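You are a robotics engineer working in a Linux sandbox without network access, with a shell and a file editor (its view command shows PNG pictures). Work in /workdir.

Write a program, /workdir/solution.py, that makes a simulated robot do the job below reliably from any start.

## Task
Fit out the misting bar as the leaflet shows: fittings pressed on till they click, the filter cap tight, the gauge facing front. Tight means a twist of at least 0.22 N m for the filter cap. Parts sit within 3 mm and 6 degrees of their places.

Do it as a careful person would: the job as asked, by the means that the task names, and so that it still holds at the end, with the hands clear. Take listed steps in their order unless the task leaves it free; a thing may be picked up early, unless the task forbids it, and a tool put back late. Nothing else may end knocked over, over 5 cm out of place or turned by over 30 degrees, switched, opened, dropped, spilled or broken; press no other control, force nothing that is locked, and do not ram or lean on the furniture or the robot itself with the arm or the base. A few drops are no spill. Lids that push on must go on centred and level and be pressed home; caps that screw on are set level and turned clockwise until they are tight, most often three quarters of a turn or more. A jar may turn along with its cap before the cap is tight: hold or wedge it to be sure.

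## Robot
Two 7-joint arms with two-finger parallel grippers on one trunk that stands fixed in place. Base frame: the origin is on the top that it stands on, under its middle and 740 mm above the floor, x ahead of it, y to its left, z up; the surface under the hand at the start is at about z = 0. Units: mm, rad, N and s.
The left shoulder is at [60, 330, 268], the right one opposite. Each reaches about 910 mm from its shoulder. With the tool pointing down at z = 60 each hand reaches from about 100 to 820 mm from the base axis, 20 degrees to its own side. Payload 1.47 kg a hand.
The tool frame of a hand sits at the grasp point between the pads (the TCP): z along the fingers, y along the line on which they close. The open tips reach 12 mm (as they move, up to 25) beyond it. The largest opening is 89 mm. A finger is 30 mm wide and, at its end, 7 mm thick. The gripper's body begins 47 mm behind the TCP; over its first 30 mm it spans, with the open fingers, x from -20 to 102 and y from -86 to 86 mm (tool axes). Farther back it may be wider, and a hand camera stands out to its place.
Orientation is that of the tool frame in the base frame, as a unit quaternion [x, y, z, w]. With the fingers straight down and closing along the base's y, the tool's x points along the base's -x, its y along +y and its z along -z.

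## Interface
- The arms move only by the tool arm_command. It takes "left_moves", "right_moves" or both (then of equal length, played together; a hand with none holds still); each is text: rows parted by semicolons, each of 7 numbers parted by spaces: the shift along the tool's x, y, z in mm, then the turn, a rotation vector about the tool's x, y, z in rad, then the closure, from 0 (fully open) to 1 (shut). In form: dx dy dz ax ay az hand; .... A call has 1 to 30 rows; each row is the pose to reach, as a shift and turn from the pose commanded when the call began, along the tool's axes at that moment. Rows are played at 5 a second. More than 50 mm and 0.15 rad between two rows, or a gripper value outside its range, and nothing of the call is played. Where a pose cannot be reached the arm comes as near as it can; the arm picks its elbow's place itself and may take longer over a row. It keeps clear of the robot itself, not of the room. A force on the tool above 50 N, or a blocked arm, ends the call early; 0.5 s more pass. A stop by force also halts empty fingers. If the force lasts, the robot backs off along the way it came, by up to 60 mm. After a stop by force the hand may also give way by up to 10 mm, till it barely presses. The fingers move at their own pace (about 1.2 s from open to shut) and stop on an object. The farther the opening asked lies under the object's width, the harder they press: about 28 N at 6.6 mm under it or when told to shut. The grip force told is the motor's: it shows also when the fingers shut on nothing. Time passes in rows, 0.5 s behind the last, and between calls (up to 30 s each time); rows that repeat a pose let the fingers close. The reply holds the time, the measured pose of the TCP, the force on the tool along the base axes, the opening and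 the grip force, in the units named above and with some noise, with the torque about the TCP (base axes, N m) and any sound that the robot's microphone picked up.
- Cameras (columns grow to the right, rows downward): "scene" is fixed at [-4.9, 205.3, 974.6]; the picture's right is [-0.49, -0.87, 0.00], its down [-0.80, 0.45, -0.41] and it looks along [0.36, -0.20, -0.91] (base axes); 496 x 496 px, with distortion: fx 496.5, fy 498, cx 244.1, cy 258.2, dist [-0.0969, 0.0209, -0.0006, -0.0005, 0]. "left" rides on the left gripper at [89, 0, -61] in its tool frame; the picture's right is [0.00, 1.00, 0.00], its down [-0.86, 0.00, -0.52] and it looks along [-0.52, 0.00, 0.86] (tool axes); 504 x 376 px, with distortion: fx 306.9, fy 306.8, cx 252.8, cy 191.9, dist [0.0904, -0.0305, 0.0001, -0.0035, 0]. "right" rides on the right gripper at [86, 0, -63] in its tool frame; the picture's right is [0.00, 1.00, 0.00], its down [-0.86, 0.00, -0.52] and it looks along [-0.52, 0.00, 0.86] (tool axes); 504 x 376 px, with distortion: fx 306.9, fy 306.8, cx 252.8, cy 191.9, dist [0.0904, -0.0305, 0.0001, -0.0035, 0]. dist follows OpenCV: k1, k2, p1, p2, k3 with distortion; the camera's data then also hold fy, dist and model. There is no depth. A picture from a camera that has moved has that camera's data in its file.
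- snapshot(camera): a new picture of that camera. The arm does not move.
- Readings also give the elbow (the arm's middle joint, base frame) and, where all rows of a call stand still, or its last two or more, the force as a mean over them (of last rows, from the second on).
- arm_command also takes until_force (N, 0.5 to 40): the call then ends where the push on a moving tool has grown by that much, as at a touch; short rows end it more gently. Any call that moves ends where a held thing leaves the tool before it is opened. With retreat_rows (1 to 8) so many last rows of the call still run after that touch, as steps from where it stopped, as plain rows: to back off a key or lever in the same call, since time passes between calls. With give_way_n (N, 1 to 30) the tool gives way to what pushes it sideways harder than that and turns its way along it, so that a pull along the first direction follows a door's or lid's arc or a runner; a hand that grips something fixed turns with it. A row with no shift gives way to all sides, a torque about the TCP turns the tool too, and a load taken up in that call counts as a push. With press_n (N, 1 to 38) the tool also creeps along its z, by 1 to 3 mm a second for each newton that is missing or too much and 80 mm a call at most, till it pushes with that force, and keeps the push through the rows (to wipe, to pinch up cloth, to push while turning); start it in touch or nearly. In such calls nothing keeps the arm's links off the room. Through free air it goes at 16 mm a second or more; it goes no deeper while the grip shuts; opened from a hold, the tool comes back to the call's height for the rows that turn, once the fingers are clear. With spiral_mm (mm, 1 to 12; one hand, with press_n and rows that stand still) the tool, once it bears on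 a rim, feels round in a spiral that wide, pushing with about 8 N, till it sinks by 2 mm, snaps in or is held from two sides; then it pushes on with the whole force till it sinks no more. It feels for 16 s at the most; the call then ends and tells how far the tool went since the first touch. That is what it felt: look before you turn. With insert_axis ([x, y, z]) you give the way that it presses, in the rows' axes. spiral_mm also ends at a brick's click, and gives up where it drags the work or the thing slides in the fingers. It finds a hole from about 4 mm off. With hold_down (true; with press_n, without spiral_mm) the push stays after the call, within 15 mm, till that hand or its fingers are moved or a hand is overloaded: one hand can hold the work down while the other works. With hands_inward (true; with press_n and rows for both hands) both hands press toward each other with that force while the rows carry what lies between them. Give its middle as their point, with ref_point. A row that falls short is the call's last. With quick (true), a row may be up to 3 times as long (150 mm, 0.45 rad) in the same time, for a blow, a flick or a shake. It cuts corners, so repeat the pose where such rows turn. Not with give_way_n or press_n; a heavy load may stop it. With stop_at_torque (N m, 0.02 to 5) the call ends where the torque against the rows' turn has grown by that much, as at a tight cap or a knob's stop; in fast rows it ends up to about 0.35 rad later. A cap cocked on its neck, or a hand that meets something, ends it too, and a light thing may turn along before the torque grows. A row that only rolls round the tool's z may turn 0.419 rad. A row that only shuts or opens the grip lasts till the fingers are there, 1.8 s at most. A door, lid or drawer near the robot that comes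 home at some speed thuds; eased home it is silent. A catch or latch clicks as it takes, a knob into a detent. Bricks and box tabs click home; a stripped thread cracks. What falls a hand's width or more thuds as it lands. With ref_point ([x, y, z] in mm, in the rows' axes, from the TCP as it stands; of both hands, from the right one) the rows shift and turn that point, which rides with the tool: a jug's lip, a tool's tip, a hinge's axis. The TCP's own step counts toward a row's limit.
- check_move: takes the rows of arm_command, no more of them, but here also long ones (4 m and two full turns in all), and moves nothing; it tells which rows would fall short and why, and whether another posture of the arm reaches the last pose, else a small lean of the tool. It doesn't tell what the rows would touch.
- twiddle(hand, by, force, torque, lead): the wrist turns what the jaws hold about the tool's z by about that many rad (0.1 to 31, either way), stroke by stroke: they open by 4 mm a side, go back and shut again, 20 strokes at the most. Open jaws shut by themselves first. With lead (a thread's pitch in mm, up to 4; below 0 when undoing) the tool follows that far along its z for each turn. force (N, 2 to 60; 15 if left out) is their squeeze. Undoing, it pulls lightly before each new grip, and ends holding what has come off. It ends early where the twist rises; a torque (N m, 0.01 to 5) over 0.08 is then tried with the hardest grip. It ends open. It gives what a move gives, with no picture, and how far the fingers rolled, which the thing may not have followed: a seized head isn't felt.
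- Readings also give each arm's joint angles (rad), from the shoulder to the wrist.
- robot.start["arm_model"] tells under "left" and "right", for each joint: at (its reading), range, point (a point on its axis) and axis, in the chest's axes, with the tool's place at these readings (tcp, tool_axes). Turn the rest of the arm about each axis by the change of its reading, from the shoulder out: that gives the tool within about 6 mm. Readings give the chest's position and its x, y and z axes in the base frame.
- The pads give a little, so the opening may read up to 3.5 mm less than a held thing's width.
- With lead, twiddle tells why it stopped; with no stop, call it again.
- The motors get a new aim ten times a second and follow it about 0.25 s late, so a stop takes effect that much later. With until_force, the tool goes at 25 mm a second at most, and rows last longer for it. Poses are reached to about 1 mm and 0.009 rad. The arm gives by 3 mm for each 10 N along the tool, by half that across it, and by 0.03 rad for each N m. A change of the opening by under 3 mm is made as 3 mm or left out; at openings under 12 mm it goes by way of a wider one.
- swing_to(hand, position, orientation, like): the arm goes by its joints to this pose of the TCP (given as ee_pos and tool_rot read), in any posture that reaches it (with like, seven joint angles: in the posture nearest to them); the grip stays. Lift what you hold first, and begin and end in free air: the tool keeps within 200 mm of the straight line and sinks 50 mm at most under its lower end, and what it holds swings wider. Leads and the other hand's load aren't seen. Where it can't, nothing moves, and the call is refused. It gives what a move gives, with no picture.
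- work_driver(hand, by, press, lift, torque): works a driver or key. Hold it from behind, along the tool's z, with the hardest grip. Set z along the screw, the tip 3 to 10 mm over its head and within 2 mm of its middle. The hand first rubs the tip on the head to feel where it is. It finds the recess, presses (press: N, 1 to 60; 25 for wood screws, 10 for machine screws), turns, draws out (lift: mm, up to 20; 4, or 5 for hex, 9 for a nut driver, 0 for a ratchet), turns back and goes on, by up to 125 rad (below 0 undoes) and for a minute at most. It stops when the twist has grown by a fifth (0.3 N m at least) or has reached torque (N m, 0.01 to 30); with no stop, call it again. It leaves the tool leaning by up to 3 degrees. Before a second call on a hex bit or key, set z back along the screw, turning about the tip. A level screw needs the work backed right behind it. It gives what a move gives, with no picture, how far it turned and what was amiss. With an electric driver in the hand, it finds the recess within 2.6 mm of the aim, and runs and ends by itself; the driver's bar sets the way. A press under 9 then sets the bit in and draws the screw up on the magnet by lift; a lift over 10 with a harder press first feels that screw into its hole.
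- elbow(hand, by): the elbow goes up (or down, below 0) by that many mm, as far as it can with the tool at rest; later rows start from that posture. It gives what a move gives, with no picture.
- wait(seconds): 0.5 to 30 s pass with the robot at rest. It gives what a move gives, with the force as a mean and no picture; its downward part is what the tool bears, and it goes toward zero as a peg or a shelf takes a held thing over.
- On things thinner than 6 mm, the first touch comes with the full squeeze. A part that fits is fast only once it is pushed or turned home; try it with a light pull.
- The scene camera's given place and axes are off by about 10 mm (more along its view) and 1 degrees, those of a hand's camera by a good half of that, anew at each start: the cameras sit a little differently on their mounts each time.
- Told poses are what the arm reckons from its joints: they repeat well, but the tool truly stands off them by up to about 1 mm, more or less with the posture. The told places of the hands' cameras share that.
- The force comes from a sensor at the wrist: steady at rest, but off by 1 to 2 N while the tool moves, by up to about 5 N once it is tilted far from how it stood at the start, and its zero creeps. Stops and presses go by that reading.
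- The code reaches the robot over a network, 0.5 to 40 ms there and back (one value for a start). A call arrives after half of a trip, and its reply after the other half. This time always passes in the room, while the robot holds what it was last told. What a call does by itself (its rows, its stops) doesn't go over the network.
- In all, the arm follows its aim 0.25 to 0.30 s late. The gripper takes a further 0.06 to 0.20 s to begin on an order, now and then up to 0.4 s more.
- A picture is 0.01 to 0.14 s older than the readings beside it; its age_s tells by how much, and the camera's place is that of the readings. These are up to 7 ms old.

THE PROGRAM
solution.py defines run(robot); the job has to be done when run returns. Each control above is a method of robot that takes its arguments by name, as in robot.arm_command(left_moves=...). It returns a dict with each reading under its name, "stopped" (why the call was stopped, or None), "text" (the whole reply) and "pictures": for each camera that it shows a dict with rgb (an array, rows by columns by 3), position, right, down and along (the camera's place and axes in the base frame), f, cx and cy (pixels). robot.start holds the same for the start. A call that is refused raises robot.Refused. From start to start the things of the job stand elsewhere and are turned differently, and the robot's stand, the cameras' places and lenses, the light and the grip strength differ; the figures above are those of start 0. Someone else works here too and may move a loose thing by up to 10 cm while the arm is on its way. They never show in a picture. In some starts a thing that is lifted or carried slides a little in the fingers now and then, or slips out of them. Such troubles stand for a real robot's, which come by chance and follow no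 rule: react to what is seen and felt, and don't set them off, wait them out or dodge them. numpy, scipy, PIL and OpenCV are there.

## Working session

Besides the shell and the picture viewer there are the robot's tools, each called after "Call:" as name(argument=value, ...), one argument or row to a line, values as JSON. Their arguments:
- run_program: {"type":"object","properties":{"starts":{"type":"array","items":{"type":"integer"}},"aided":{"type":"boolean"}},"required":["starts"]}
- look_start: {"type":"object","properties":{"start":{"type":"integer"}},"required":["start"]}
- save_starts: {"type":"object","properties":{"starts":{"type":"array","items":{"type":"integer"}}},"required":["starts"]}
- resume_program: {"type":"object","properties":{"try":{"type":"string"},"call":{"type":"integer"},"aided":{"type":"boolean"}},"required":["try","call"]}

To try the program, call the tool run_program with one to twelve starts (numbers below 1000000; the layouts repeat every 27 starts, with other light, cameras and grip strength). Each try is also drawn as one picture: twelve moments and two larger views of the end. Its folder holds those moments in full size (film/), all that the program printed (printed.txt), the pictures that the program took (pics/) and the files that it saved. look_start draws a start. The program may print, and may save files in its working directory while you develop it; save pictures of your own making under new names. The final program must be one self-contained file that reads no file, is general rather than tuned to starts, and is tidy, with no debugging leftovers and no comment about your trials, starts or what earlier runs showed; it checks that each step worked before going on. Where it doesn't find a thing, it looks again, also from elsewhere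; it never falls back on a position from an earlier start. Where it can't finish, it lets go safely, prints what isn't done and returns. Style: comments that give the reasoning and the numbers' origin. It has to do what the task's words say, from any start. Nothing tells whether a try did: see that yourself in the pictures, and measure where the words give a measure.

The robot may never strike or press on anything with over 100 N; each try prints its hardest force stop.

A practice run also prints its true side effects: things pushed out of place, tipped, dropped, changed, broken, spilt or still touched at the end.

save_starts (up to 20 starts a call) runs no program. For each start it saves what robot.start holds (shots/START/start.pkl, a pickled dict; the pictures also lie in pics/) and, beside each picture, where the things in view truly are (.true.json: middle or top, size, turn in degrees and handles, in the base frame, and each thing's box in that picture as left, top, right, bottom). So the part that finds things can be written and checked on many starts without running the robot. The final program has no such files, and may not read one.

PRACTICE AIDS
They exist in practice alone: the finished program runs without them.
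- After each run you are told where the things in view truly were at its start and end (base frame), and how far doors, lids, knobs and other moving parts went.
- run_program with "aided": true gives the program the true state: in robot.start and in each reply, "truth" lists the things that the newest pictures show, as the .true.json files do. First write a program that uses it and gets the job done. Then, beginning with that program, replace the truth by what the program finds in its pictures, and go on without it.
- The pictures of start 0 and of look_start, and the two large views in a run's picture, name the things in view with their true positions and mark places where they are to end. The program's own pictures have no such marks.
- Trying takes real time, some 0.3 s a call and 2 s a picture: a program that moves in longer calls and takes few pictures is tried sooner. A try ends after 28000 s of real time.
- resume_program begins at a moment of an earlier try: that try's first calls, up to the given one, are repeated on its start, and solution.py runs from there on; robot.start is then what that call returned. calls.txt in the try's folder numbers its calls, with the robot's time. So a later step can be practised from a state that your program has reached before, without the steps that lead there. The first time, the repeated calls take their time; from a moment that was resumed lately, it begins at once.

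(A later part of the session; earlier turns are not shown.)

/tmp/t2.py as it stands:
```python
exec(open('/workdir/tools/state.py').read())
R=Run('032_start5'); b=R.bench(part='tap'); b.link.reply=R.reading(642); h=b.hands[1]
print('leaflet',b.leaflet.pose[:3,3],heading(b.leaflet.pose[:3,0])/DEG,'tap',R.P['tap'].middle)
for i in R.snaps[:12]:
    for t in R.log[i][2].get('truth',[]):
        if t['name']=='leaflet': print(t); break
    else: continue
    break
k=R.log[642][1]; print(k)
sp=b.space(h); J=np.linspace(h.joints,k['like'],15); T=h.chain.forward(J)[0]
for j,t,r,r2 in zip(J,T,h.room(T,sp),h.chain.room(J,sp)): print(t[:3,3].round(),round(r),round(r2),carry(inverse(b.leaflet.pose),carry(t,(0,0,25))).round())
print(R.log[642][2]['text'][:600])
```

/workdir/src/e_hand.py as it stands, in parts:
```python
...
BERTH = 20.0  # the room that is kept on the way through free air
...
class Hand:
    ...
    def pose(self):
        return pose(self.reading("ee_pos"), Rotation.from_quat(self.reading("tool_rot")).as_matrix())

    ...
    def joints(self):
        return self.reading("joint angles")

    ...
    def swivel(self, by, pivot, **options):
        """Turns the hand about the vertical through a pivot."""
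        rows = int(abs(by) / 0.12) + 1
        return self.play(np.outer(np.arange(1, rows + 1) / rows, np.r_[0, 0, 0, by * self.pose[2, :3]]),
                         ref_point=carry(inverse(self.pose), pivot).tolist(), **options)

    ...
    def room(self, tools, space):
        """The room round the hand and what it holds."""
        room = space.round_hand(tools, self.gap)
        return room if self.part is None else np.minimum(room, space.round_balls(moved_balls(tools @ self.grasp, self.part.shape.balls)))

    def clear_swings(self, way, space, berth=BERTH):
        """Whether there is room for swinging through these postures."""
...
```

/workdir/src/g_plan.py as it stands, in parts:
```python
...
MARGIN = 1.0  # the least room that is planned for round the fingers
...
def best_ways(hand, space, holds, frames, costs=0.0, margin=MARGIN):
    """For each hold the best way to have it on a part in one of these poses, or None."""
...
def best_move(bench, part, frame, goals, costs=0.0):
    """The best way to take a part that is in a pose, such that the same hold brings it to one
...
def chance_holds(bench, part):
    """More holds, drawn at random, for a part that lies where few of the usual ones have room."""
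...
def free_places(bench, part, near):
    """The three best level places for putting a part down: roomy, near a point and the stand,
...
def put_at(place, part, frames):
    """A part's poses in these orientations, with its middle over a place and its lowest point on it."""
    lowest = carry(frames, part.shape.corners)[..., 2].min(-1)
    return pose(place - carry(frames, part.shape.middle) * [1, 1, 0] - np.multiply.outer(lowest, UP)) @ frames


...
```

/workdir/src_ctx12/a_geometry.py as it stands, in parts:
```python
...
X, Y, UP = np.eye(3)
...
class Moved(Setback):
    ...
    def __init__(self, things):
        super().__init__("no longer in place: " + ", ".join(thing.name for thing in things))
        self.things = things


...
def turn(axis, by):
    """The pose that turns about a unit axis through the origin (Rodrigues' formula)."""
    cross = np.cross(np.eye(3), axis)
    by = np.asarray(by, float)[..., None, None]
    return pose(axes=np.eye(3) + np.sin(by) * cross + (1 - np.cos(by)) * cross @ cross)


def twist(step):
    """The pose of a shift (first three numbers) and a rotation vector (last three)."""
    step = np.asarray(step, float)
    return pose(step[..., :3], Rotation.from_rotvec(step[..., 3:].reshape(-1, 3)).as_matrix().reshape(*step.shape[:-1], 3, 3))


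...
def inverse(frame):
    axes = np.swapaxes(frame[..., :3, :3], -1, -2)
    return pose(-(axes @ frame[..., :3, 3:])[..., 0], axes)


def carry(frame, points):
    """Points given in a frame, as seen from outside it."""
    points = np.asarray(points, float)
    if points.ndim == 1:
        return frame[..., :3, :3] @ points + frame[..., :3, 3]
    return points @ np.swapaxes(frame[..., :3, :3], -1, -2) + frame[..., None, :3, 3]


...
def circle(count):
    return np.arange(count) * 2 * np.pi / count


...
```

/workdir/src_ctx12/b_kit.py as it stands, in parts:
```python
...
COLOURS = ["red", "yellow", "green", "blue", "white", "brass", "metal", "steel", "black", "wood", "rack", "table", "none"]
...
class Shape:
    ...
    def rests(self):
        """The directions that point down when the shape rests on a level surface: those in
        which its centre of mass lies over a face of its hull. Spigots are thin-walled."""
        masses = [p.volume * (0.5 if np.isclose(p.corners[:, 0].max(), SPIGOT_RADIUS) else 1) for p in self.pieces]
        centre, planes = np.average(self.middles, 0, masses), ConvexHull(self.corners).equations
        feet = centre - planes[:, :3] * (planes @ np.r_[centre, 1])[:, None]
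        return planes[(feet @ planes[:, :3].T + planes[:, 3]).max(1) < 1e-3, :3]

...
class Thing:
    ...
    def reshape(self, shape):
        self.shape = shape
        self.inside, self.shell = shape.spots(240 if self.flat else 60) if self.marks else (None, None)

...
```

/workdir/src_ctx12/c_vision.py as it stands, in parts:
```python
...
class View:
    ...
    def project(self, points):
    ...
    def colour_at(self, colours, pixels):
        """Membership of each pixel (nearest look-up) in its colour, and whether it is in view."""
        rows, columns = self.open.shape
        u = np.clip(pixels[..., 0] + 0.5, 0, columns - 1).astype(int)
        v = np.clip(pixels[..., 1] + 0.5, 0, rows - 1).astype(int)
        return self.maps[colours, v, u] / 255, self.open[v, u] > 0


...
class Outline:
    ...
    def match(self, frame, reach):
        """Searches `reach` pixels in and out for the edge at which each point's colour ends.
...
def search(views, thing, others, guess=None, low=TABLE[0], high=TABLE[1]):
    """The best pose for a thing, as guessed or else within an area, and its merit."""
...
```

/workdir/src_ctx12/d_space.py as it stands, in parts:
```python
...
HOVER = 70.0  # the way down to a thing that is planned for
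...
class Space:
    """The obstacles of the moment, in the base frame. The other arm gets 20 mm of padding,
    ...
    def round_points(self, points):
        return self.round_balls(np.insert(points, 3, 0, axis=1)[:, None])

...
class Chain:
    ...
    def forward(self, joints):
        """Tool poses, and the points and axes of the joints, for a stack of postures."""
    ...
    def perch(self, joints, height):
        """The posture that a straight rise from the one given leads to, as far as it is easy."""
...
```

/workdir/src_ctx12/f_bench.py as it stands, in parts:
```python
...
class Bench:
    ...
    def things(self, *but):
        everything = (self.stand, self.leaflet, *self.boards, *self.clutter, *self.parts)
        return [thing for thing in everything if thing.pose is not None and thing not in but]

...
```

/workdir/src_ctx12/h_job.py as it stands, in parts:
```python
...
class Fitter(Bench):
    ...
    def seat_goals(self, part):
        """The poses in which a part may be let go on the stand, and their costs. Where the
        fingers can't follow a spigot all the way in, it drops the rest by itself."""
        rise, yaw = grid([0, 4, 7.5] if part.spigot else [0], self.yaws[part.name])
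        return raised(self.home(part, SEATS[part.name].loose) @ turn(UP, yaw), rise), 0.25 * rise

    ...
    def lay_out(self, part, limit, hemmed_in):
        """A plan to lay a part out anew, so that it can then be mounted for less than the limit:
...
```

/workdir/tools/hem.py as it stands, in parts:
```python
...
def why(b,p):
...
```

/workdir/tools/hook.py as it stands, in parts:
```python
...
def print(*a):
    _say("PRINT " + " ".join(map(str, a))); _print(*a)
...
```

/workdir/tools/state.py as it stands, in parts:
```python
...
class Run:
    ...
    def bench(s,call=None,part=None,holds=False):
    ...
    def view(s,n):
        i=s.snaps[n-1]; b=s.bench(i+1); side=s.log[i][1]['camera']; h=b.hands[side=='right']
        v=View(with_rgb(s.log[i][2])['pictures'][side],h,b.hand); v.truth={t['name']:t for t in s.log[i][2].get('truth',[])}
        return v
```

```bash
cd /workdir && ls runs | wc -l; cat runs/0[2-4]*/printed.txt | grep -o "no longer in place: .*" | sed 's/no longer in place: //' | tr ',' '\n' | sed 's/^ //' | sort | uniq -c; grep -l "no longer in place:.*stand" runs/0*/printed.txt; sed -n 140,272p src/d_space.py
```

```text
140
      5 cap
      7 coupling
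     14 gauge
      3 green nozzle
      4 red nozzle
      2 screen
      2 stopper
      6 tap
      5 yellow nozzle
        gaps = [box_distance(points, *box) for box in BODY_BOXES] + [box_distance(from_tip, *box) for box in FINGER_BOXES]
        np.minimum.at(room, tool, np.min(gaps, 0) - balls[ball, 3])
        return room

    def round_hand(self, tools, gap):
        return np.minimum(self.under_hand(tools, gap), self.beside_hand(tools, gap))


SWIVELS = [0, -0.5, 0.5, -1, 1]  # the third joint's angles that are tried


class Chain:
    """An arm's kinematics, from the joint axes that the robot tells at the start."""

    def __init__(self, model, chest):
        self.at = np.array(model["at"])
        self.low, self.high = np.array(model["range"]).T
        self.points = carry(chest, model["point"] + [model["tcp"]])
        self.axes = unit(np.array(model["axis"]) @ chest[:3, :3].T)
        self.tool = chest[:3, :3] @ Rotation.from_matrix(np.transpose(model["tool_axes"])).as_matrix()
        self.shoulder = self.points[0]
        self.crosses = np.array([np.cross(np.eye(3), axis) for axis in self.axes])

    def forward(self, joints):
        """Tool poses, and the points and axes of the joints, for a stack of postures."""
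        change = (joints - self.at)[..., None, None]
        turns = np.eye(3) + np.sin(change) * self.crosses + (1 - np.cos(change)) * (self.crosses @ self.crosses)
        axes, place = np.eye(3), np.tile(self.shoulder, (len(joints), 1))
        places, lines = [], []
        for j in range(7):
            axes = axes @ turns[:, j]
            places.append(place)
            lines.append(axes @ self.axes[j])
            place = place + axes @ (self.points[j + 1] - self.points[j])
        return pose(place, axes @ self.tool), np.stack(places, 1), np.stack(lines, 1)

    def solve(self, tools, joints):
        """Damped Newton steps to the tool poses. The third joint keeps the elbow's swivel."""
        joints, error = joints.copy(), np.ones(len(joints))
        live = np.arange(len(joints))
        for _ in range(30):
            reached, places, lines = self.forward(joints[live])
            swing = Rotation.from_matrix(tools[live, :3, :3] @ np.swapaxes(reached[:, :3, :3], 1, 2)).as_rotvec()
            miss = np.hstack([(tools[live, :3, 3] - reached[:, :3, 3]) / 300, swing])  # 300 mm count as 1 rad
            error[live] = np.abs(miss).max(1)
            rates = np.concatenate([np.cross(lines, reached[:, None, :3, 3] - places) / 300, lines], 2)
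            rates[:, 2] = 0
            step = (rates @ np.linalg.solve(np.swapaxes(rates, 1, 2) @ rates + 1e-3 * np.eye(6), miss[..., None]))[..., 0]
            joints[live] += step / np.maximum(1, 2 * np.abs(step).max(1, keepdims=True))
            live = live[error[live] > 3e-4]
            if not len(live):
                break
        joints[:, ::2] = (joints[:, ::2] + np.pi) % (2 * np.pi) - np.pi
        return joints, error < 2e-3

    def strain(self, joints):
        """How awkward postures are: near a limit, folded, stretched or with a straight wrist.
        The wrist never bends backward, as the robot won't swing a load through that change."""
        spare, wrist = np.minimum(joints - self.low, self.high - joints), joints[:, 5]
        cost = (0.6 * np.abs(joints[:, 2]) + 5 * np.maximum(0.45 - spare, 0).sum(1)
                + 5 * np.maximum(0.6 - wrist, 0) + 3 * np.maximum(np.abs(joints[:, 3] - 1.85) - 0.85, 0))
        return np.where((spare.min(1) < 0.08) | (wrist < 0.3) | (joints[:, 3] < 0.65), np.inf, cost)

    def link_balls(self, joints):
        """Balls round the elbow, the forearm and the wrist."""
        tools, places, _ = self.forward(joints)
        elbow, wrist, flange = places[:, 3], places[:, 5], places[:, 6]
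        centres = [elbow + (wrist - elbow) * share for share in np.linspace(0, 1, 6)]
        centres += [flange, carry(tools, (0, 0, -200)), carry(tools, (0, 0, -250))]
        radii = np.broadcast_to([[75.], [70], [65], [65], [65], [65], [48], [48], [58]], (len(joints), 9, 1))
        return np.concatenate([np.stack(centres, 1), radii], 2)

    def upper_balls(self, joints):
        """Balls round the shoulder's housing, which stands out to the inner side, and round the
        upper arm, which rises from there."""
        _, places, lines = self.forward(joints)
        housing = self.shoulder + 78 * lines[:, 1] * self.axes[0, 2]
        knee = housing + 0.3 * (places[:, 2] - self.shoulder)
        centres = np.concatenate([np.linspace(housing, knee, 3, endpoint=False), np.linspace(knee, places[:, 2], 6)])
        return np.insert(np.swapaxes(centres, 0, 1), 3, 58, axis=2)

    def unfolded(self, joints):
        """The room between the hand and its own upper arm."""
        upper, hand = self.upper_balls(joints)[:, None], moved_balls(self.forward(joints)[0], HAND_BALLS)[:, :, None]
        return (length(hand[..., :3] - upper[..., :3]) - hand[..., 3] - upper[..., 3]).min((1, 2), initial=np.inf)

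    def room(self, joints, space):
        """The room round the links. The upper arm has only the other arm and its own hand to fear."""
        upper = np.minimum(room_between(self.upper_balls(joints), space.arm), self.unfolded(joints))
        return np.where(upper < 0, upper, space.round_balls(self.link_balls(joints)))

    def arm_balls(self, joints):
        """The whole arm as the other one has to avoid it."""
        return np.vstack([self.upper_balls(joints[None])[0], self.link_balls(joints[None])[0], moved_balls(self.tool_at(joints), HAND_BALLS)])

    def postures(self, tools, space, rise=0.0):
        """For each tool pose the easiest posture, at the top of a rise from it, and its strain."""
        count = len(SWIVELS)
        index, swivels = grid(np.arange(len(tools)), SWIVELS)
        joints = np.zeros((len(index), 7))
        joints[:, 2], joints[:, 3], joints[:, 5] = swivels, 1.9, 1.3
        joints[:, 0] = self.axes[0, 2] * heading(carry(tools, WRIST)[index] - self.shoulder) - 0.6 * joints[:, 2]
        joints[:, 6] = step_of(inverse(self.forward(joints)[0]) @ tools[index])[:, 5] * self.roll_sense()
        cost = np.zeros(len(index))
        for height in sorted({0.0, rise}):
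            live = np.flatnonzero(np.isfinite(cost))
            if not len(live):
                break
            solved, reached = self.solve(backed(tools[index[live]], height), joints[live])
            jumped = np.abs(solved - joints[live]).max(1) > 1.2
            joints[live] = solved
            cost[live] = np.where(reached & ~(jumped & (height > 0)), np.maximum(cost[live], self.strain(solved)), np.inf)
            live = np.flatnonzero(np.isfinite(cost))
            room = self.room(joints[live], space)
            cost[live] += np.where(room > 3, np.maximum(25 - room, 0) / 30, np.inf)
        best = cost.reshape(-1, count).argmin(1) + np.arange(len(tools)) * count
        return joints[best], cost[best]

    def perch(self, joints, height):
        """The posture that a straight rise from the one given leads to, as far as it is easy."""
        tool = self.forward(joints[None])[0]
        for rise in np.linspace(0, height, 2 + int(max(height, 0) / 30))[1:] if height > 0 else ():
            solved, reached = self.solve(raised(tool, rise), joints[None])
            if not reached[0] or self.unfolded(solved)[0] < 0 or self.strain(solved)[0] > self.strain(joints[None])[0] + 1:
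                break
            joints = solved[0]
        return joints

    def tool_at(self, joints):
        return self.forward(joints[None])[0][0]

    def roll_sense(self):
        return np.sign(self.axes[6] @ self.tool[:, 2])
```

```bash
cd /workdir && sed -n 250,515p src/c_vision.py
```

```text
        shares.append(np.average(np.sqrt(clarity) * np.exp(-0.5 * (offset / 1.2) ** 2), weights=trust))
        weights.append(len(offset) / outline.whole)
    # A quarter of a picture of no agreement is counted in, so that a glimpse proves little.
    return np.dot(shares, weights) / (sum(weights) + 0.25), sum(weights)


TABLE = (80, -650), (640, 780)  # the corners of the area in which the job's things may be
MOUNT = np.array([8, 8, 8, 0.012, 0.012, 0.012])  # how far a camera may sit off its told place, by the task's figures


def reconcile(hand, sightings, thing):
    """A first guess at a camera's true place, from the poses that single pictures give a thing."""
    first = levelled(sightings[0][1])
    pixels = np.array([view.project(carry(frame, thing.shape.middles)) for view, frame in sightings])

    def misfit(moved):
        hand.correction, thing.pose = twist(moved[:6] * MOUNT), first @ twist(moved[6:] * FLAT)
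        seen = np.array([view.project(carry(thing.pose, thing.shape.middles)) for view, _ in sightings])
        return np.r_[(seen - pixels).ravel() / 5, moved]

    misfit(least_squares(misfit, np.zeros(12), loss="soft_l1").x)


def calibrate(hand, views, things, reaches=(8, 5, 3, 2, 2)):
    """Finds the camera's true place on its hand together with the poses of flat-standing
    things: only the right place makes pictures from different sides agree."""
    size = 6 * len(things)
    spread = np.r_[np.tile(FLAT, len(things)), MOUNT]
    moved = np.r_[np.zeros(size), step_of(hand.correction)] / spread
    for reach in reaches:
        seen = [(k, o) for k, t in enumerate(things) for o in outlines(views, t.shape, t.pose)]
        for _ in range(3):
            normal, right = np.eye(size + 6), -moved
            for k, outline in seen:
                thing, view = things[k], outline.view
                rows, offsets = edge_equations(outline, thing.pose, reach, thing.middle)
                full = np.zeros((len(rows), size + 6))
                full[:, 6 * k:6 * k + 6] = rows
                if view.hand is hand:
                    about_eye = np.hstack([rows[:, :3], rows[:, 3:] + np.cross(thing.middle - view.eye, rows[:, :3])])
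                    full[:, size:] = -about_eye @ np.kron(np.eye(2), view.camera[:3, :3])
                full *= spread
                normal, right = normal + full.T @ full, right + full.T @ offsets
            step = np.linalg.solve(normal, right)
            moved, step = moved + step, (step * spread).reshape(-1, 6)
            for thing, own in zip(things, step):
                thing.pose = about(thing.middle, own) @ thing.pose
            hand.correction = hand.correction @ twist(step[-1])


def patches(views, mark, low, high):
    """The places where the pictures agree on a patch of colour, the most telling first."""
    colour, width, height = mark
    xs, ys = (np.arange(low[k], high[k], width / 5) for k in (0, 1))
    points = np.stack(np.meshgrid(xs, ys, [height], indexing="ij"), -1)[:, :, 0]
    total, seen = 0, 0.5
    for view in views:
        member, shown = view.colour_at(COLOURS.index(colour), view.project(points))
        total, seen = total + member * shown, seen + shown
    share = total / seen
    # A patch of the right width stands out from its surroundings; a wide area does not.
    rating = cv2.GaussianBlur(share, (0, 0), 1.5) - 0.8 * cv2.GaussianBlur(share, (0, 0), 6)
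    peaks = (rating == cv2.dilate(rating, np.ones((9, 9)))) & (rating > 0.07) & (seen > 1)
    return points[peaks][np.argsort(-rating[peaks])]


def sight_stand(view, stand):
    """The stand's pose by one picture of a camera that is not yet calibrated, and its agreement.
    The three coloured rings stand evenly in a row; the fit may also move it up, down and askew."""
    found = [patches([view], (colour, 22, 50), *TABLE)[:8] for colour in RISERS]
    green, yellow, red = (places[k] for places, k in zip(found, grid(*[np.arange(len(places)) for places in found])))
    misfit = length(green + red - 2 * yellow) + 0.5 * np.abs(length(red - green) - RINGS["red"] + RINGS["green"])
    frames = [pose(yellow[k] * [1, 1, 0]) @ turn(UP, heading(red[k] - green[k])) @ pose((-RINGS["yellow"], -ROW, 0))
              for k in np.argsort(misfit)[:3] if misfit[k] < 25]
    frames = [fit([view], stand.shape, frame, FLAT + [0, 0, 10, 0.012, 0.012, 0], (), (12, 8, 5, 3, 2)) for frame in frames]
    return max(((frame, agreement([view], stand.shape, frame)[0]) for frame in frames), key=lambda f: f[1], default=(None, 0))


def colour_score(views, thing, frames):
    """How well each pose puts the thing's inside on its colours and its shell off them."""
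    means = []
    for spots in (thing.inside, thing.shell):
        # Much of a large thing is out of view; were that counted against it, it would be drawn into view.
        points, total, seen = carry(frames, spots[:, :3]), 0.22 * thing.flat, 0.3
        for view in views:
            member, shown = view.colour_at(spots[:, 3].astype(int), view.project(points))
            total, seen = total + member * shown, seen + shown
        counted = (frames[..., 2:3, 2] < 0.96) | (spots[:, 2] > thing.spigot - 1)  # an upright spigot is hidden
        means.append(dot(total / seen, counted) / counted.sum(-1))
    return means[0] - 0.5 * means[1]


def hovering(part, frames, space):
    """How far each pose floats over what lies under it. Upright on a rack, a spigot is in a hole."""
    points = carry(frames, part.shape.corners[::2])
    height = (points[..., 2] - space.ground(points)).min(-1)
    racked = (frames[..., 2, 2] > 0.96) & (space.ground(frames[..., :3, 3]) == RACK_TOP)
    return height + part.spigot * racked


def buried(thing, frame, others):
    """Whether a thing in this pose would reach well into another, as the leaflet's drawings would."""
    points = carry(frame, thing.shape.corners[::3] * 0.8 + thing.shape.middle * 0.2)
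    return any(np.mean(o.shape.depth(carry(inverse(o.pose), points)).max(1) > 0.5) > 0.15
               for o in others if thing.flat or o.name != "board")


def apart(thing, frame, other):
    """How far the ends of a thing's axis (of a flat thing: its corners) lie apart in two poses,
    or else the rim of a dial, which is the same after half a turn."""
    marks = thing.shape.corners if thing.flat else thing.shape.middle * [[0], [2]]
    rim = 21 * length(np.cross(frame[:3, 1], other[:3, 1])) * (thing.name == "gauge")
    return max(length(carry(frame, marks) - carry(other, marks)).max(), rim)


def rough_poses(views, thing, mark, place, space):
    """Climbs toward the best colour score from many orientations at a patch, each by 30
    random steps at a time. Returns every climber's score and pose."""
    frames = turn(UP, thing.yaws)
    if not thing.flat:
        frames = np.concatenate([frames @ turn(X, 90 * DEG), turn(UP, np.arange(7) * np.pi / 7), frames[:1] @ turn(Y, np.pi)])
    spots = thing.inside[thing.inside[:, 3] == COLOURS.index(mark[0]), :3]
    frames = pose((place - carry(frames, RANDOM.choice(spots, 30))) * [1, 1, 0], frames[:, None, :3, :3])
    size = length(thing.shape.corners - thing.shape.middle).max()
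    stir = max(mark[1], 18) * np.r_[0.15, 0.15, 0, np.array([not thing.flat, not thing.flat, 1]) * 0.15 / size]
    for scale in (1, 1, 0.7, 0.5, 0.3, 0):
        frames = frames.reshape(-1, 4, 4)
        if not thing.flat:
            frames = raised(frames, -hovering(thing, frames, space))
        scores = colour_score(views, thing, frames).reshape(-1, 30)
        best = frames[30 * np.arange(len(scores)) + scores.argmax(1)]
        steps = RANDOM.normal(size=(len(best), 30, 6)) * stir * scale * (np.arange(30) > 0)[:, None]
        frames = about(carry(best, thing.shape.middle)[:, None], steps) @ best[:, None]
    return list(zip(scores.max(1), best))


def facing_views(views, place, count):
    """The pictures that show a place largest."""
    showing = [v for v in views if v.colour_at(0, v.project(place[None]))[1][0]]
    return sorted(showing, key=lambda v: length(v.eye - place))[:count]


def merit(views, thing, frame, others):
    """How sure it is that a thing stands in a pose: by its edges, its colours and its footing."""
    score = (agreement(views, thing.shape, frame, others)[0] + colour_score(views, thing, frame)) / 2
    if not thing.flat:
        space = Space(others)
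        score -= 0.03 * max(abs(hovering(thing, frame, space)) - 3, 0) + space.covered(carry(frame, thing.shape.middle[None]))[0]
    # Seen from above, a part looks much the same on its head, but seldom stands so.
    return score - buried(thing, frame, others) - (frame[2, 2] < -0.5) * (0.3 if thing.squat else 0.06)


def laid_down(part, frame, space):
    """The nearest pose in which a part rests on what lies under it, which tells its tilt
    better than pictures from above do. None if there is none, as when an edge props it up."""
    downs = part.rests @ frame[:3, :3].T
    down, middle = downs[downs[:, 2].argmin()], carry(frame, part.shape.middle)
    frame = about(middle, np.r_[0, 0, 0, swivel(down, -UP)]) @ frame
    height = hovering(part, frame, space)
    level = space.ground(carry(frame, part.shape.corners)).max() == space.ground(middle)
    return raised(frame, -height) if level and abs(height) < 5 and angle(down, -UP) < 30 * DEG else None


def settle(views, thing, frame, others, quick=False):
    """Refines a rough pose; returns it with its merit."""
    reaches = thing.reaches[:-2] if quick else thing.reaches
    frame = fit(views, thing.shape, frame, FLAT if thing.flat else FREE, others, reaches)
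    score = merit(views, thing, frame, others)
    resting = None if thing.flat else laid_down(thing, frame, Space(others))
    if resting is not None:
        resting = fit(views, thing.shape, resting, RESTING, others, reaches[-2:])
        rested = merit(views, thing, resting, others)
        if rested > score - 0.08:  # a free fit always does a little better
            return resting, rested
    if thing.squat and not quick:  # propped up by an edge, it looks much the same whichever way it tilts
        middle = carry(frame, thing.shape.middle)
        level = about(middle, np.r_[0, 0, 0, swivel(frame[:3, 2], UP)]) @ frame
        frames = [fit(views, thing.shape, about(middle, np.r_[0, 0, 0, 20 * DEG * axis]) @ level, FREE, others) for axis in (X, Y, -X, -Y)]
        return max([(frame, score)] + [(tilted, merit(views, thing, tilted, others)) for tilted in frames], key=lambda found: found[1])
    return frame, score


def in_racks(views, part, others):
    """A part's poses in the two likeliest holes of the racks, where little of it shows from above."""
    holes = [board.pose @ raised(pose(hole), -part.spigot) for board in others if board.name == "board" for hole in RACK_HOLES]
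    likeliest = np.argsort(-colour_score(views, part, np.array(holes)))[:2]
    return [holes[k] @ turn(UP, roll) for k in likeliest for roll in part.rolls[:2]]


def search(views, thing, others, guess=None, low=TABLE[0], high=TABLE[1]):
    """The best pose for a thing, as guessed or else within an area, and its merit."""
    others = [t for t in others if t.pose is not None and t is not thing]
    views = [view.without(others) for view in views]
    space = Space(others)
    rough = []
    for mark in thing.marks:
        places = patches(views, mark, low, high)
        for place in places[(space.round_points(places) > 0) & ~space.covered(places)][:3]:
            near = views if thing.flat else facing_views(views, place, 6)
            rough += [(score, frame, near) for score, frame in rough_poses(near, thing, mark, place, space)
                      if not buried(thing, frame, others)]
    # Colours tell the place well but the orientation poorly: the edges decide among the best.
    distinct = [] if guess is None else [(guess, views)]
    for frame in in_racks(views, thing, others) if thing.spigot else ():
        if near := facing_views(views, carry(frame, thing.shape.middle), 6):
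            distinct.append((frame, near))
    for score, frame, near in sorted(rough, key=lambda r: -r[0]):
        if len(distinct) < 14 and all(apart(thing, frame, other) > 8 for other, _ in distinct):
            distinct.append((frame, near))
    tried = sorted(((*settle(near, thing, frame, others, quick=True), near) for frame, near in distinct), key=lambda t: -t[1])
    return max((settle(near, thing, frame, others) for frame, _, near in tried[:3]), key=lambda f: f[1], default=(None, 0))


def locate_load(views, part, grasp):
    """Where a held part is in the tool's frame, and its agreement. Besides the grasp given,
    the best of many slides and swivels along the pads are tried."""
    x, z, tilt = grid(np.arange(-12, 13, 3), np.arange(-12, 13, 3), np.arange(-40, 41, 10) * DEG)
    starts = about((0, 0, 18), np.column_stack([x, 0 * x, z, 0 * x, tilt, 0 * x])) @ grasp
    frames = [fit(views, part.shape, start, IN_HAND) for start in (grasp, *starts[np.argsort(-colour_score(views, part, starts))[:4]])]
    scores = [agreement(views, part.shape, frame)[0] - 0.004 * apart(part, frame, grasp) for frame in frames]
    return frames[np.argmax(scores)], max(scores)


def doubt(views, shape, frame):
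    """How far across its axis a held part's foot may be off, by the edges found: one sigma, in mm."""
    rows = np.vstack([np.diag(1 / IN_HAND), *(edge_equations(o, frame, 2, frame[:3, 3])[0] for o in outlines(views, shape, frame))])
    across = frame[:3, :2]
    return np.sqrt(np.linalg.eigvalsh(across.T @ np.linalg.inv(rows.T @ rows)[:3, :3] @ across)[-1])


def choose_rack(views, board):
    """Gives a board the rack, long or short, that the pictures show on it."""
    shapes = [board_shape(rack_length) for rack_length in RACK_LENGTHS]
    fits = [(shape, fit(views, shape, board.pose @ turn(UP, half), FLAT, (), (8, 5, 3))) for shape in shapes for half in (0, np.pi)]
    board.shape, board.pose = max(fits, key=lambda found: agreement(views, *found)[0])


def needle_contrast(view, face):
    """How much darker than its flanks the line is on which a dial's needle rests: from the
    hub down to the left. `face` has its origin in the middle of that side of the gauge."""
    along, aside, right, up = np.meshgrid(np.arange(0, 13), [0, -5, 5], np.arange(-2, 2.1, 0.5), np.arange(-2, 2.1), indexing="ij")
    points = np.stack([right + (aside - along) * 0.707, up - (aside + along) * 0.707, 0 * up], -1)
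    pixels = view.project(carry(face, points.reshape(-1, 3))).reshape(13 * 3, -1, 2)
    level = np.log(sample(view.rgb, pixels)[..., 1] + 8).reshape(13, 3, -1)
    return np.max(np.median(level[:, 1:].min(1) - level[:, 0], 0))


def find_clutter(views, known):
    """Whatever else is large and stands on the table, as balls: a block of 16 mm cells from
    which every cell is carved away through which a picture shows the table. Over 200 mm from
    the job's things there is no need to go, so there what was not seen counts as taken."""
    cells = np.stack(np.meshgrid(np.arange(70, 660, 16), np.arange(-800, 800, 16), np.arange(8, 280, 16), indexing="ij"), -1)
    seen, bare = np.zeros((2, *cells.shape[:3]))
    for view in views:
        member, shown = view.colour_at(COLOURS.index("table"), view.project(cells))
        seen, bare = seen + shown, bare + member * shown
    room = Space(known, floor=-np.inf).round_points(cells[:, :, 0].reshape(-1, 3)).reshape(cells.shape[:2])
    solid = (bare < 0.8) & ((seen >= 2) | (room[..., None] > 200))
    # Loose parts are under 64 mm wide and so don't count.
    solid[..., 0] = ndimage.binary_opening(solid[..., 0] & (room > 25), np.ones((4, 4)))
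    solid = np.logical_and.accumulate(solid, axis=2)
    skin = solid & ~ndimage.binary_erosion(solid, border_value=1)
    skin[..., [0, -1]] = solid[..., [0, -1]]  # the bottom keeps a search off a cloth's pattern
    clutter = Thing("clutter", Shape([drum("none", -2, -1, 1)], np.insert(cells[skin], 3, 13, axis=1)), [])
    clutter.pose = pose()
    return clutter
```

```bash
cd /workdir && head -20 tools/replay.py; cat > tools/low.py <<'E'
exec(open('/workdir/tools/state.py').read())
import re,sys,collections
out=collections.defaultdict(list)
for run in sys.argv[1:]:
    R=Run(run); L=open(R.dir+'/trace.txt').read().split('\n')
    for i,l in enumerate(L):
        m=re.match(r'\s*(\d+) t.* insert\((.*)\)',l)
        if not m: continue
        c=int(m.group(1)); nxt=min(s for s in R.snaps if s>=c)
        b=R.bench(nxt+1); h=b.hand
        if h.part is None or h.part.name!=m.group(2): continue
        b.link.reply=R.log[c-2][2]; part=h.part
        way,=best_ways(h,b.space(h),[h.hold._replace(tool=inverse(h.grasp))],*b.seat_goals(part),MARGIN-2.5)
        if way is None: continue
        space=b.space(h); space.floor=60; j0=h.joints; z0=h.foot_height; res=None
        for level in (100,135,170,210):
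            j=h.chain.perch(j0,level-z0); b.link.reply={**b.link.reply,h.side+'_joint angles':j}
            foot=carry(way.frame,part.shape.corners)[:,2].min()
            g=h.chain.perch(way.joints,level-HOVER-foot)
            if h.room(h.chain.forward(np.array([j,g]))[0],space).min()>BERTH and h.clear_swings([g],space): res=level; break
        path=h.chain.forward(np.linspace(j,g,20))[0]; top=(path@h.grasp)[:,2,3].max()
        out[part.name.split()[-1]].append(f"{res}/{top:.0f}")
for k,v in out.items(): print(k,' '.join(v))
E
time python3 tools/low.py $(ls -d /workdir/runs/045_*)
```

```text
"""exec this; replay(run, upto) re-runs the present sources on a recorded try and returns the Fitter at that call."""
exec(open('/workdir/tools/dev.py').read())
import re as _re
class Stop(BaseException): pass
def load_run(run):
    run=glob.glob(f'/workdir/runs/{run}*')[0] if not run.startswith('/') else run
    start,log=pickle.load(open(run+'/log.pkl','rb'))
    fs=iter(sorted((f for f in glob.glob(run+'/pics/*.png') if not os.path.basename(f).startswith('000_')),key=lambda f:int(os.path.basename(f).split('_')[0])))
    for c,p in start['pictures'].items(): p['rgb']=cv2.imread(f'{run}/pics/000_{c}.png')[:,:,::-1]
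    for name,k,r in log:
        if name=='snapshot': r['file']=next(fs)
    return start,log
def with_rgb(r):
    if 'file' in r:
        r={**r,'pictures':{c:{**p,'rgb':cv2.imread(r['file'])[:,:,::-1]} for c,p in r['pictures'].items()}}
    return r
class ReplayRobot:
    class Refused(Exception): pass
    def __init__(s,run,upto=None): s.start,s.log=load_run(run); s.n=0; s.upto=len(s.log) if upto is None else upto
    def __getattr__(s,name):
riser 170/170 170/181 170/243 170/170 170/170 100/111 170/170 100/109 100/129 135/144 210/210 100/132 170/170 100/109 100/111 170/170 100/109 135/146 170/170 100/109 135/142 170/170 100/109 210/221 135/136 100/109 100/111 135/143 135/135 210/221 135/135 135/135 100/119 170/170 100/109 135/146
nozzle None/225 100/200 100/175 100/225 100/200 None/219 100/225 100/200 100/175 100/225 210/224 170/192 100/225 100/200 100/175 100/225 100/200 100/175 100/240 100/200 100/175 100/225 100/200 135/175 100/225 100/213 210/219 100/225 100/200 100/175 100/225 100/200 100/175 100/225 None/219 100/175
stopper None/224 100/140 210/230 100/114 170/188 170/185 None/224 None/223 100/119 170/184 170/184 210/241
screen 170/170 None/264 210/210 135/160 None/219 210/213 210/224 100/124 210/222 None/215 100/124 100/127
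cap 210/214 None/327 100/142 135/167 100/140 170/179 210/225 100/140 210/263 210/269 170/187 100/163
tap None/218 135/186 210/260 170/188 170/211 170/226 100/122 None/226 135/151 135/136 210/261 210/235
gauge None/220 210/210 135/143 135/135 170/182 100/109 210/210 135/145 170/171 None/219 135/146 100/109
coupling 100/124 135/148 170/211 None/223 210/230 100/146 None/223 None/234 None/223 None/223 None/223
real	0m36.970s
user	0m48.511s
sys	0m0.562s
```

```bash
cd /workdir && python3 tools/pics.py runs/045_start1101 3 0.85 107 108 109; cat tools/hem3.py; sed -n 1,75p src/c_vision.py
```

```text
"""Sweep: parts at random lying poses near the left column; is there a plan?"""
exec(open('/workdir/tools/hem.py').read())
R=Run('043_start1002'); rng=np.random.default_rng(int(sys.argv[1])); 
for name in sys.argv[2:]:
    b=R.bench(part='green riser',holds=True); p=R.P[name]; usual=list(p.holds)
    for q in b.parts:
        if q is not p: q.pose=None
    out=[]
    for k in range(6):
        while True:
            a=rng.uniform(-1.3,1.3); d=rng.uniform(100,135); place=COLUMNS[0]+d*np.array([np.cos(a),np.sin(a),0])
            lying=twist(np.r_[0,0,0,swivel(p.rests[(p.rests@Y).argmax()],-UP)]) if not p.squat else pose()
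            f=put_at(place,p,turn(UP,rng.uniform(0,6.28))@lying); c=carry(f,p.shape.corners)
            if Space(b.things(p)).round_points(c+1.1*UP).min()>1: break
        p.pose=f; p.holds=list(usual); t0=time.time()
        def fetch():
            pl=next(free_places(b,p,p.middle)); fr=put_at(pl+6*UP,p,turn(UP,circle(12))@p.pose)
            return best_move(b,p,p.pose,(fr[:,None]@p.twins).reshape(-1,4,4))
        w0=fetch(); t1=time.time(); ch=chance_holds(b,p); t2=time.time(); p.holds=ch; w1=fetch() if ch else None
        out.append(f"d{d:.0f}:{w0 and round(w0.cost,1)}/{w1 and round(w1.cost,1)}({len(ch)},{t2-t1:.0f}s)")
    print(name,' '.join(out),flush=True)


# --------------------------------------------------------------------------------------
# Seeing. Pictures become maps of how well each pixel fits each colour of the kit; a thing
# is located by laying its outline on the edges of these maps in several pictures at once.
# --------------------------------------------------------------------------------------


def ramp(value, zero, one):
    return np.clip((value - zero) / (one - zero), 0, 1)


TABLE_TINT = np.array([-0.18, 0.16])  # the table's log ratios of red and blue to green, in white light


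def colour_maps(rgb, casts):
    """Membership from 0 to 1 in each colour. Log ratios to green don't change with shade;
    the ramps lie in the gaps between the materials' measured ratios. `casts` gathers the
    camera's colour cast from its first pictures, which look down on the table from high up."""
    level = np.log(cv2.GaussianBlur(rgb.astype(np.float32), (0, 0), 0.6) + 8)
    u, v = level[..., 0] - level[..., 1], level[..., 2] - level[..., 1]
    if len(casts) < 9:  # whatever the cast, the table is the bluest wide area in them
        table = np.abs(v - u + 0.03 - np.percentile(v - u, 85)) < 0.12
        casts.append([np.median(u[table]), np.median(v[table])] - TABLE_TINT)
    cast = np.float32(np.median(casts, 0))
    u, v, light = u - cast[0], v - cast[1], level.max(-1)
    light = light - np.median(light)
    gold, redness, blueness = -u - v, u + 0.5 * v, v + 0.4 * u
    grey = ramp(np.hypot(u - 0.035, v + 0.055), 0.19, 0.12)  # warmed by light from the boards
    warm = ramp(u, -0.15, 0) * ramp(redness, 0.35, 0.2)
    maps = {
        "red": ramp(redness, 0.22, 0.42),
        "yellow": warm * ramp(gold, 0.35, 0.7),
        "brass": warm * ramp(gold, 0.17, 0.29) * ramp(gold, 1.0, 0.7),
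        "green": ramp(gold, 0.25, 0.55) * ramp(u, 0, -0.2),
        "blue": ramp(blueness, 0.15, 0.27) * ramp(u, 0.2, 0.05),
        "white": grey * ramp(light, -0.3, 0.1),
        "metal": grey,
        "steel": grey,
        "black": ramp(light, -0.45, -0.85) * ramp(np.hypot(u, v), 0.45, 0.25),
        "wood": warm * ramp(v, -0.1, -0.18) * ramp(gold, 0.35, 0.22) * ramp(u - 0.2 * light, 0.3, 0.2),
        "rack": warm * ramp(u - 0.2 * light, 0.17, 0.27) * ramp(gold, 0.28, 0.18),
        "table": ramp(v - u, 0.08, 0.2) * ramp(blueness, 0.27, 0.15),
        "none": np.zeros_like(u),
    }
    return np.uint8(np.stack([maps[c] for c in COLOURS]) * 255)


def sample(image, pixels):
    """Bilinear look-up at pixels (rows, columns, 2); zero outside the picture."""
    return cv2.remap(image, pixels.astype(np.float32), None, cv2.INTER_LINEAR).astype(np.float32)


class View:
    """A picture of a hand's camera, taken while that hand or the other one is the `worker`.
    `open` marks the pixels that no hand or load hides, `past_fingers` those that may show the load."""

    def __init__(self, picture, hand, worker):
        self.hand, self.tool, self.told = hand, worker.pose, told_camera(picture)
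        self.rgb = np.ascontiguousarray(picture["rgb"])
        self.maps = colour_maps(self.rgb, hand.casts)
        self.focal = np.array([picture["f"], picture.get("fy", picture["f"])])
        self.centre = np.array([picture["cx"], picture["cy"]])
        self.lens = np.asarray(picture.get("dist", np.zeros(5)), float)
        self.open = np.zeros(self.rgb.shape[:2], np.uint8)
        self.open[2:-2, 2:-2] = 255
        # More is left out round the fingers while the camera's place on the hand is still uncertain.
        for corners in finger_corners(hand.gap)[[0, 1, 2, 4, 5, 6]]:
            self.cover(self.open, carry(hand.pose, swollen(corners, 0 if hand.calibrated else 9)))
        self.past_fingers = self.open.copy()
        near_side = np.sign(carry(inverse(self.tool), self.eye)[1])
        for corners in hand_corners(worker.gap) if worker is not hand else ():
            for image in [self.open] + [self.past_fingers] * int(near_side * corners[:, 1].mean() > -1):
                self.cover(image, carry(self.tool, swollen(corners, 1)))
        for piece in worker.part.shape.pieces if worker.part else ():
```

View /workdir/view/a.png

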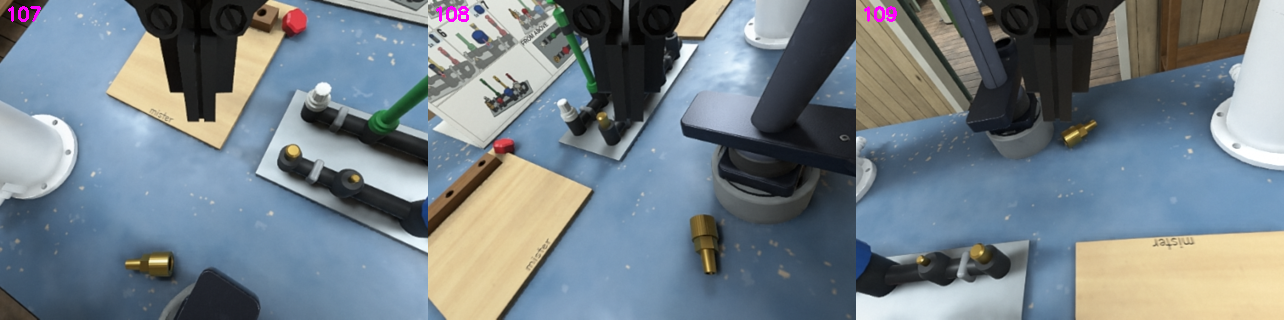

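```bash
cd /workdir && cat > /tmp/t.py <<'E'
exec(open('/workdir/tools/state.py').read())
ims=[]
for run in ('045_start1101','045_start1102'):
    R=Run(run)
    xs,ys=np.arange(-300,900,5.),np.arange(-1000,1000,5.)
    pts=np.stack(np.meshgrid(xs,ys,[0.],indexing='ij'),-1)[:,:,0]
    tot=seen=0
    for n in range(1,len(R.snaps),2):
        try: v=R.view(n)
        except Exception as e: continue
        m,s=v.colour_at(COLOURS.index('table'),v.project(pts)); tot=tot+m*s; seen=seen+s
    sh=tot/(seen+.3)
    print(run,'x',xs[(sh>.5).sum(1)>15][[0,-1]],'y',ys[(sh>.5).sum(0)>15][[0,-1]])
    ims.append(np.uint8(np.dstack([sh*255,sh*255,np.minimum(seen,3)*40]))[::-1,::-1])
cv2.imwrite('view/a.png',cv2.resize(np.hstack(ims),None,fx=1.5,fy=1.5))
R=Run('045_start1101'); views=[R.view(n) for n in (107,108,109)]; b=R.bench(666,holds=True); p=R.P['coupling']
f,s=search(views,p,b.things(),None,np.array([-100,-130]),np.array([350,330])); print(carry(f,p.shape.middle),s)
p.pose=f; t=time.time(); w=best_move(b,p,p.pose,*b.seat_goals(p)); print(w and (w.cost,w.hand.side,w.joints.round(2)),time.time()-t)
pl=b.lay_out(p,np.inf,True); print(pl and pl[0].cost)
E
python3 /tmp/t.py
```

```text
045_start1101 x [-95. 695.] y [-1000.   500.]
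045_start1102 x [-95. 700.] y [-1000.   795.]
[23.57 96.6  12.7 ] 0.6332737994019113
None 1.5377161502838135
None
```

```bash
cd /workdir && cat tools/hem.py | head -40; cat >> /tmp/t2.py <<'E'
exec(open('/workdir/tools/hem.py').read())
R=Run('045_start1101'); views=[R.view(n) for n in (107,108,109)]; b=R.bench(666,holds=True); p=R.P['coupling']
p.pose,s=search(views,p,b.things(),None,np.array([-100,-130]),np.array([350,330])); print(p.pose.round(2))
why(b,p)
ch=chance_holds(b,p); print(len(ch)); p.holds+=ch
w=best_move(b,p,p.pose,*b.seat_goals(p)); print(w and (w.cost,w.hand.side,w.joints.round(2)))
pl=b.lay_out(p,np.inf,True); print(pl and pl[0].cost)
E
python3 /tmp/t2.py
```

```text
exec(open('/workdir/tools/state.py').read())
def why(b,p):
    starts=p.pose@p.twins
    for hand in b.hands:
        space=b.space(hand,p); holds=p.holds
        which, where = grid(range(len(holds)), range(len(starts)))
        tools, width, narrow, wide, _ = (np.array(column)[which] for column in zip(*holds))
        tools = starts[where] @ tools; live=np.flatnonzero(np.isfinite(lean_cost(tools))); n=[len(live)]
        for gap in (width,narrow): live=live[space.under_hand(tools[live],gap[live])>0.9]
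        n.append(len(live))
        for gap,h in ((narrow,0),(width,0),(narrow,10),(narrow,30),(narrow,HOVER)):
            live=live[space.beside_hand(backed(tools[live],h),gap[live],10)>1]; n.append(len(live))
        j,s=hand.chain.postures(tools[live],space,HOVER); j0,s0=hand.chain.postures(tools[live],Space([],NO_BALLS,-np.inf),HOVER)
        print(' ',hand.side,'holds',len(holds),'lean/under/beside..',n,'ik free',np.isfinite(s0).sum(),'ik',np.isfinite(s).sum())
import json
def loose_views(d,b,gap=0):
    fs=sorted((f for f in glob.glob(d+'/pics/*.png') if not os.path.basename(f).startswith('000_')),key=lambda f:int(os.path.basename(f).split('_')[0]))
    def view(n):
        f=fs[n-1]; pic=json.load(open(f[:-3]+'json')); pic['rgb']=cv2.imread(f)[:,:,::-1]; h=b.hands['right' in f]
        t=told_camera(pic)@inverse(h.mount); r=b.link.reply=dict(b.link.reply)
        r[h.side+'_ee_pos']=t[:3,3]; r[h.side+'_tool_rot']=Rotation.from_matrix(t[:3,:3]).as_quat(); r[h.side+'_finger_gap']=gap
        return View(pic,h,h)
    return fs,view
leaflet [476.39 -26.56   0.  ] -0.9125531910842192 tap [257.09 342.02  16.08]
{'name': 'leaflet', 'centre': [571.0, -26.0, 133.0], 'size': [420.0, 193.0, 265.0], 'yaw': -91.0, 'tilt': 0, 'foot_top_z': [0.0, 265.0]}
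{'hand': 'right', 'position': [257.092803258214, 342.0200710022818, 159.3176775076389], 'like': [1.2858213585527674, 0.990113463416728, 0.0, 0.7428362347501193, 3.843617493037854e-05, 1.4087514224227178, -1.226256837184779], 'orientation': [0.3096078114986927, 0.9508643441348422, -4.5930631230200694e-05, -1.5438570258999865e-06]}
[ 619. -164.  296.] 5 132 [ 143. -136.  271.]
[ 616. -121.  287.] -1 125 [139. -93. 263.]
[609. -77. 279.] 0 118 [131. -50. 254.]
[598. -34. 270.] 4 112 [120.  -7. 245.]
[583.   8. 261.] 12 109 [105.  36. 236.]
[565.  50. 252.] 13 109 [ 86.  77. 227.]
[544.  91. 243.] 26 115 [ 64. 118. 218.]
[518. 131. 233.] 30 126 [ 39. 157. 208.]
[490. 168. 223.] 30 138 [ 10. 194. 198.]
[458. 204. 213.] 30 138 [-22. 229. 188.]
[423. 237. 203.] 30 139 [-58. 262. 178.]
[385. 268. 192.] 30 140 [-96. 293. 167.]
[345. 296. 181.] 30 114 [-137.  320.  156.]
[302. 321. 170.] 30 72 [-180.  344.  145.]
[257. 342. 159.] -14 28 [-225.  365.  134.]
t: 1228.3
left_ee_pos: [-185.5, 444.5, 342.9]
left_tool_rot: [0.893, 0.287, 0.255, 0.237]
left_contact_force: [1.0, -1.4, -0.1]
left_wrist_torque: [0.18, 0.15, 0.07]
left_finger_gap: 0.0
left_gripper_force: 22.8
left_joint angles: [-2.588, -0.099, -0.11, 1.848, -0.005, 2.101, -2.073]
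left_elbow: [37.0, 337.0, 565.0]
right_ee_pos: [616.1, -120.5, 287.7]
right_tool_rot: [0.926, 0.374, -0.046, 0.002]
right_contact_force: [0.1, -0.3, 0.6]
right_wrist_torque: [0.03, 0.01, -0.03]
right_finger_gap: 47.4
right_gripper_force: 0.1
right_joint angles: [0.353, 0.529, 0.017, 1.133, -0.014, 1.573, -0.401]
r
[[-0.85 -0.11 -0.52 37.51]
 [-0.51 -0.07  0.86 73.48]
 [-0.13  0.99  0.   12.7 ]
 [ 0.    0.    0.    1.  ]]
  left holds 918 lean/under/beside.. [12280, 0, 0, 0, 0, 0, 0] ik free 0 ik 0
  right holds 918 lean/under/beside.. [12280, 0, 0, 0, 0, 0, 0] ik free 0 ik 0
0
None
None
```

```bash
cd /workdir && cat > /tmp/t2.py <<'E'
exec(open('/workdir/tools/hem.py').read())
R=Run('045_start1101'); views=[R.view(n) for n in (107,108,109)]; b=R.bench(666,holds=True); p=R.P['coupling']; b.floor=0
p.pose,s=search(views,p,b.things(),None,np.array([-100,-130]),np.array([350,330]))
why(b,p)
w=best_move(b,p,p.pose,*b.seat_goals(p)); print(w and (w.cost,w.hand.side,w.joints.round(2)))
pl=b.lay_out(p,np.inf,True); print(pl and (pl[0].cost,pl[0].hand.side,pl[0].joints.round(2)))
E
python3 /tmp/t2.py
cat > tools/zone.py <<'E'
"""zone.py PART: can a part lying at places behind x=130 be fetched?"""
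exec(open('/workdir/tools/hem.py').read())
R=Run('045_start1101'); rng=np.random.default_rng(1)
for name in sys.argv[1:]:
    b=R.bench(part='green riser',holds=True); p=R.P[name]; usual=list(p.holds); b.floor=0
    for q in b.parts:
        if q is not p: q.pose=None
    for x in (110,60,10,-40,-75):
        out=[]
        for y in (0,70,110,160,210,250,420,470):
            place=np.array([x,y,0.])
            lying=twist(np.r_[0,0,0,swivel(p.rests[(p.rests@Y).argmax()],-UP)]) if not p.squat else pose()
            f=put_at(place,p,turn(UP,rng.uniform(0,6.28))@lying); c=carry(f,p.shape.corners)
            if Space(b.things(p)).round_points(c+1.1*UP).min()<1: out.append('  # '); continue
            p.pose=f; p.holds=list(usual)
            def fetch():
                pl=next(free_places(b,p,p.middle)); fr=put_at(pl+6*UP,p,turn(UP,circle(12))@p.pose)
                return best_move(b,p,p.pose,(fr[:,None]@p.twins).reshape(-1,4,4))
            w=fetch()
            if not w:
                p.holds=chance_holds(b,p); w=fetch() if p.holds else None
            out.append(f"{w.cost:3.0f}{w.hand.side[0]}" if w else ' -- ')
        print(name,f'{x:4d}',' '.join(out),flush=True)
E
time (python3 tools/zone.py coupling > /tmp/z1 & python3 tools/zone.py "red nozzle" > /tmp/z2; wait); cat /tmp/z1 /tmp/z2
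```

```text
  left holds 918 lean/under/beside.. [12280, 822, 272, 272, 264, 252, 252] ik free 30 ik 20
  right holds 918 lean/under/beside.. [12280, 822, 272, 272, 264, 252, 252] ik free 252 ik 167
(np.float64(5.513361270130307), 'right', array([ 1.19,  1.03,  1.  ,  1.42, -0.8 ,  2.11, -2.87]))
(np.float64(3.318002976806409), 'right', array([ 0.61,  0.18,  1.  ,  2.32, -0.06,  0.79, -0.46]))
coupling  110   2r   2r   2r   2r   2r   #    #   -- 
coupling   60   #    3r   3r   3r   3r   #   --   -- 
coupling   10   #    #    2r   3r   3r   #    4l   5l
coupling  -40   #    3l   3l   3l   3r   3r   3l   3l
coupling  -75   3l   2l   2l   2l   2l   3r   3l   3l
red nozzle  110   3r   2r   2r   3r   3r  --   --   -- 
red nozzle   60   #    3r   3r   3r   3r   #   --   -- 
red nozzle   10   #    3r   3r   3r   4r   8r   5l   5l
red nozzle  -40   #    3l   4r   3r   3r   3r   4l   4l
red nozzle  -75   4l   3l   3l   3l   3l   3r   3l   4l
real	4m41.605s
user	7m43.981s
sys	0m24.992s
```

```bash
cd /workdir && cat > /tmp/t3.py <<'E'
exec(open('/workdir/tools/state.py').read())
R=Run('045_start1101'); b=R.bench(666)
groups=[(107,108,109),(122,123,124),(137,138,139)][int(sys.argv[1])::2]
for g in groups:
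    views=[R.view(n) for n in g]; b=R.bench(666); out=[]
    R.P['coupling'].pose=pose((37.5,73.5,12.7),np.array([[-0.85,-0.11,-0.52],[-0.51,-0.07,0.86],[-0.13,0.99,0]]))
    for name,p in R.P.items():
        if name=='coupling': continue
        f,s=search(views,p,b.things(),None,np.array([-100,-330]),np.array([80,480]))
        out.append(f"{name}:{s:.2f}"+(str(carry(f,p.shape.middle).round()[:2]) if s>0.25 else ''))
    print(g,' '.join(out))
E
(python3 /tmp/t3.py 0 & python3 /tmp/t3.py 1; wait)
```

```text
(122, 123, 124) green riser:0.28[-26. 544.] yellow riser:0.00 red riser:0.00 cap:0.00 tap:0.00 gauge:0.17 screen:0.00 green nozzle:0.28[-27. 479.] yellow nozzle:0.00 red nozzle:0.00 stopper:0.46[-21. 347.]
(107, 108, 109) green riser:0.00 yellow riser:0.00 red riser:0.01 cap:0.00 tap:0.00 gauge:0.25 screen:0.13 green nozzle:0.00 yellow nozzle:0.00 red nozzle:0.00 stopper:0.48[-48. 329.]
(137, 138, 139) green riser:0.00 yellow riser:0.00 red riser:0.00 cap:0.00 tap:0.00 gauge:0.24 screen:0.00 green nozzle:0.00 yellow nozzle:0.00 red nozzle:0.00 stopper:0.12
```

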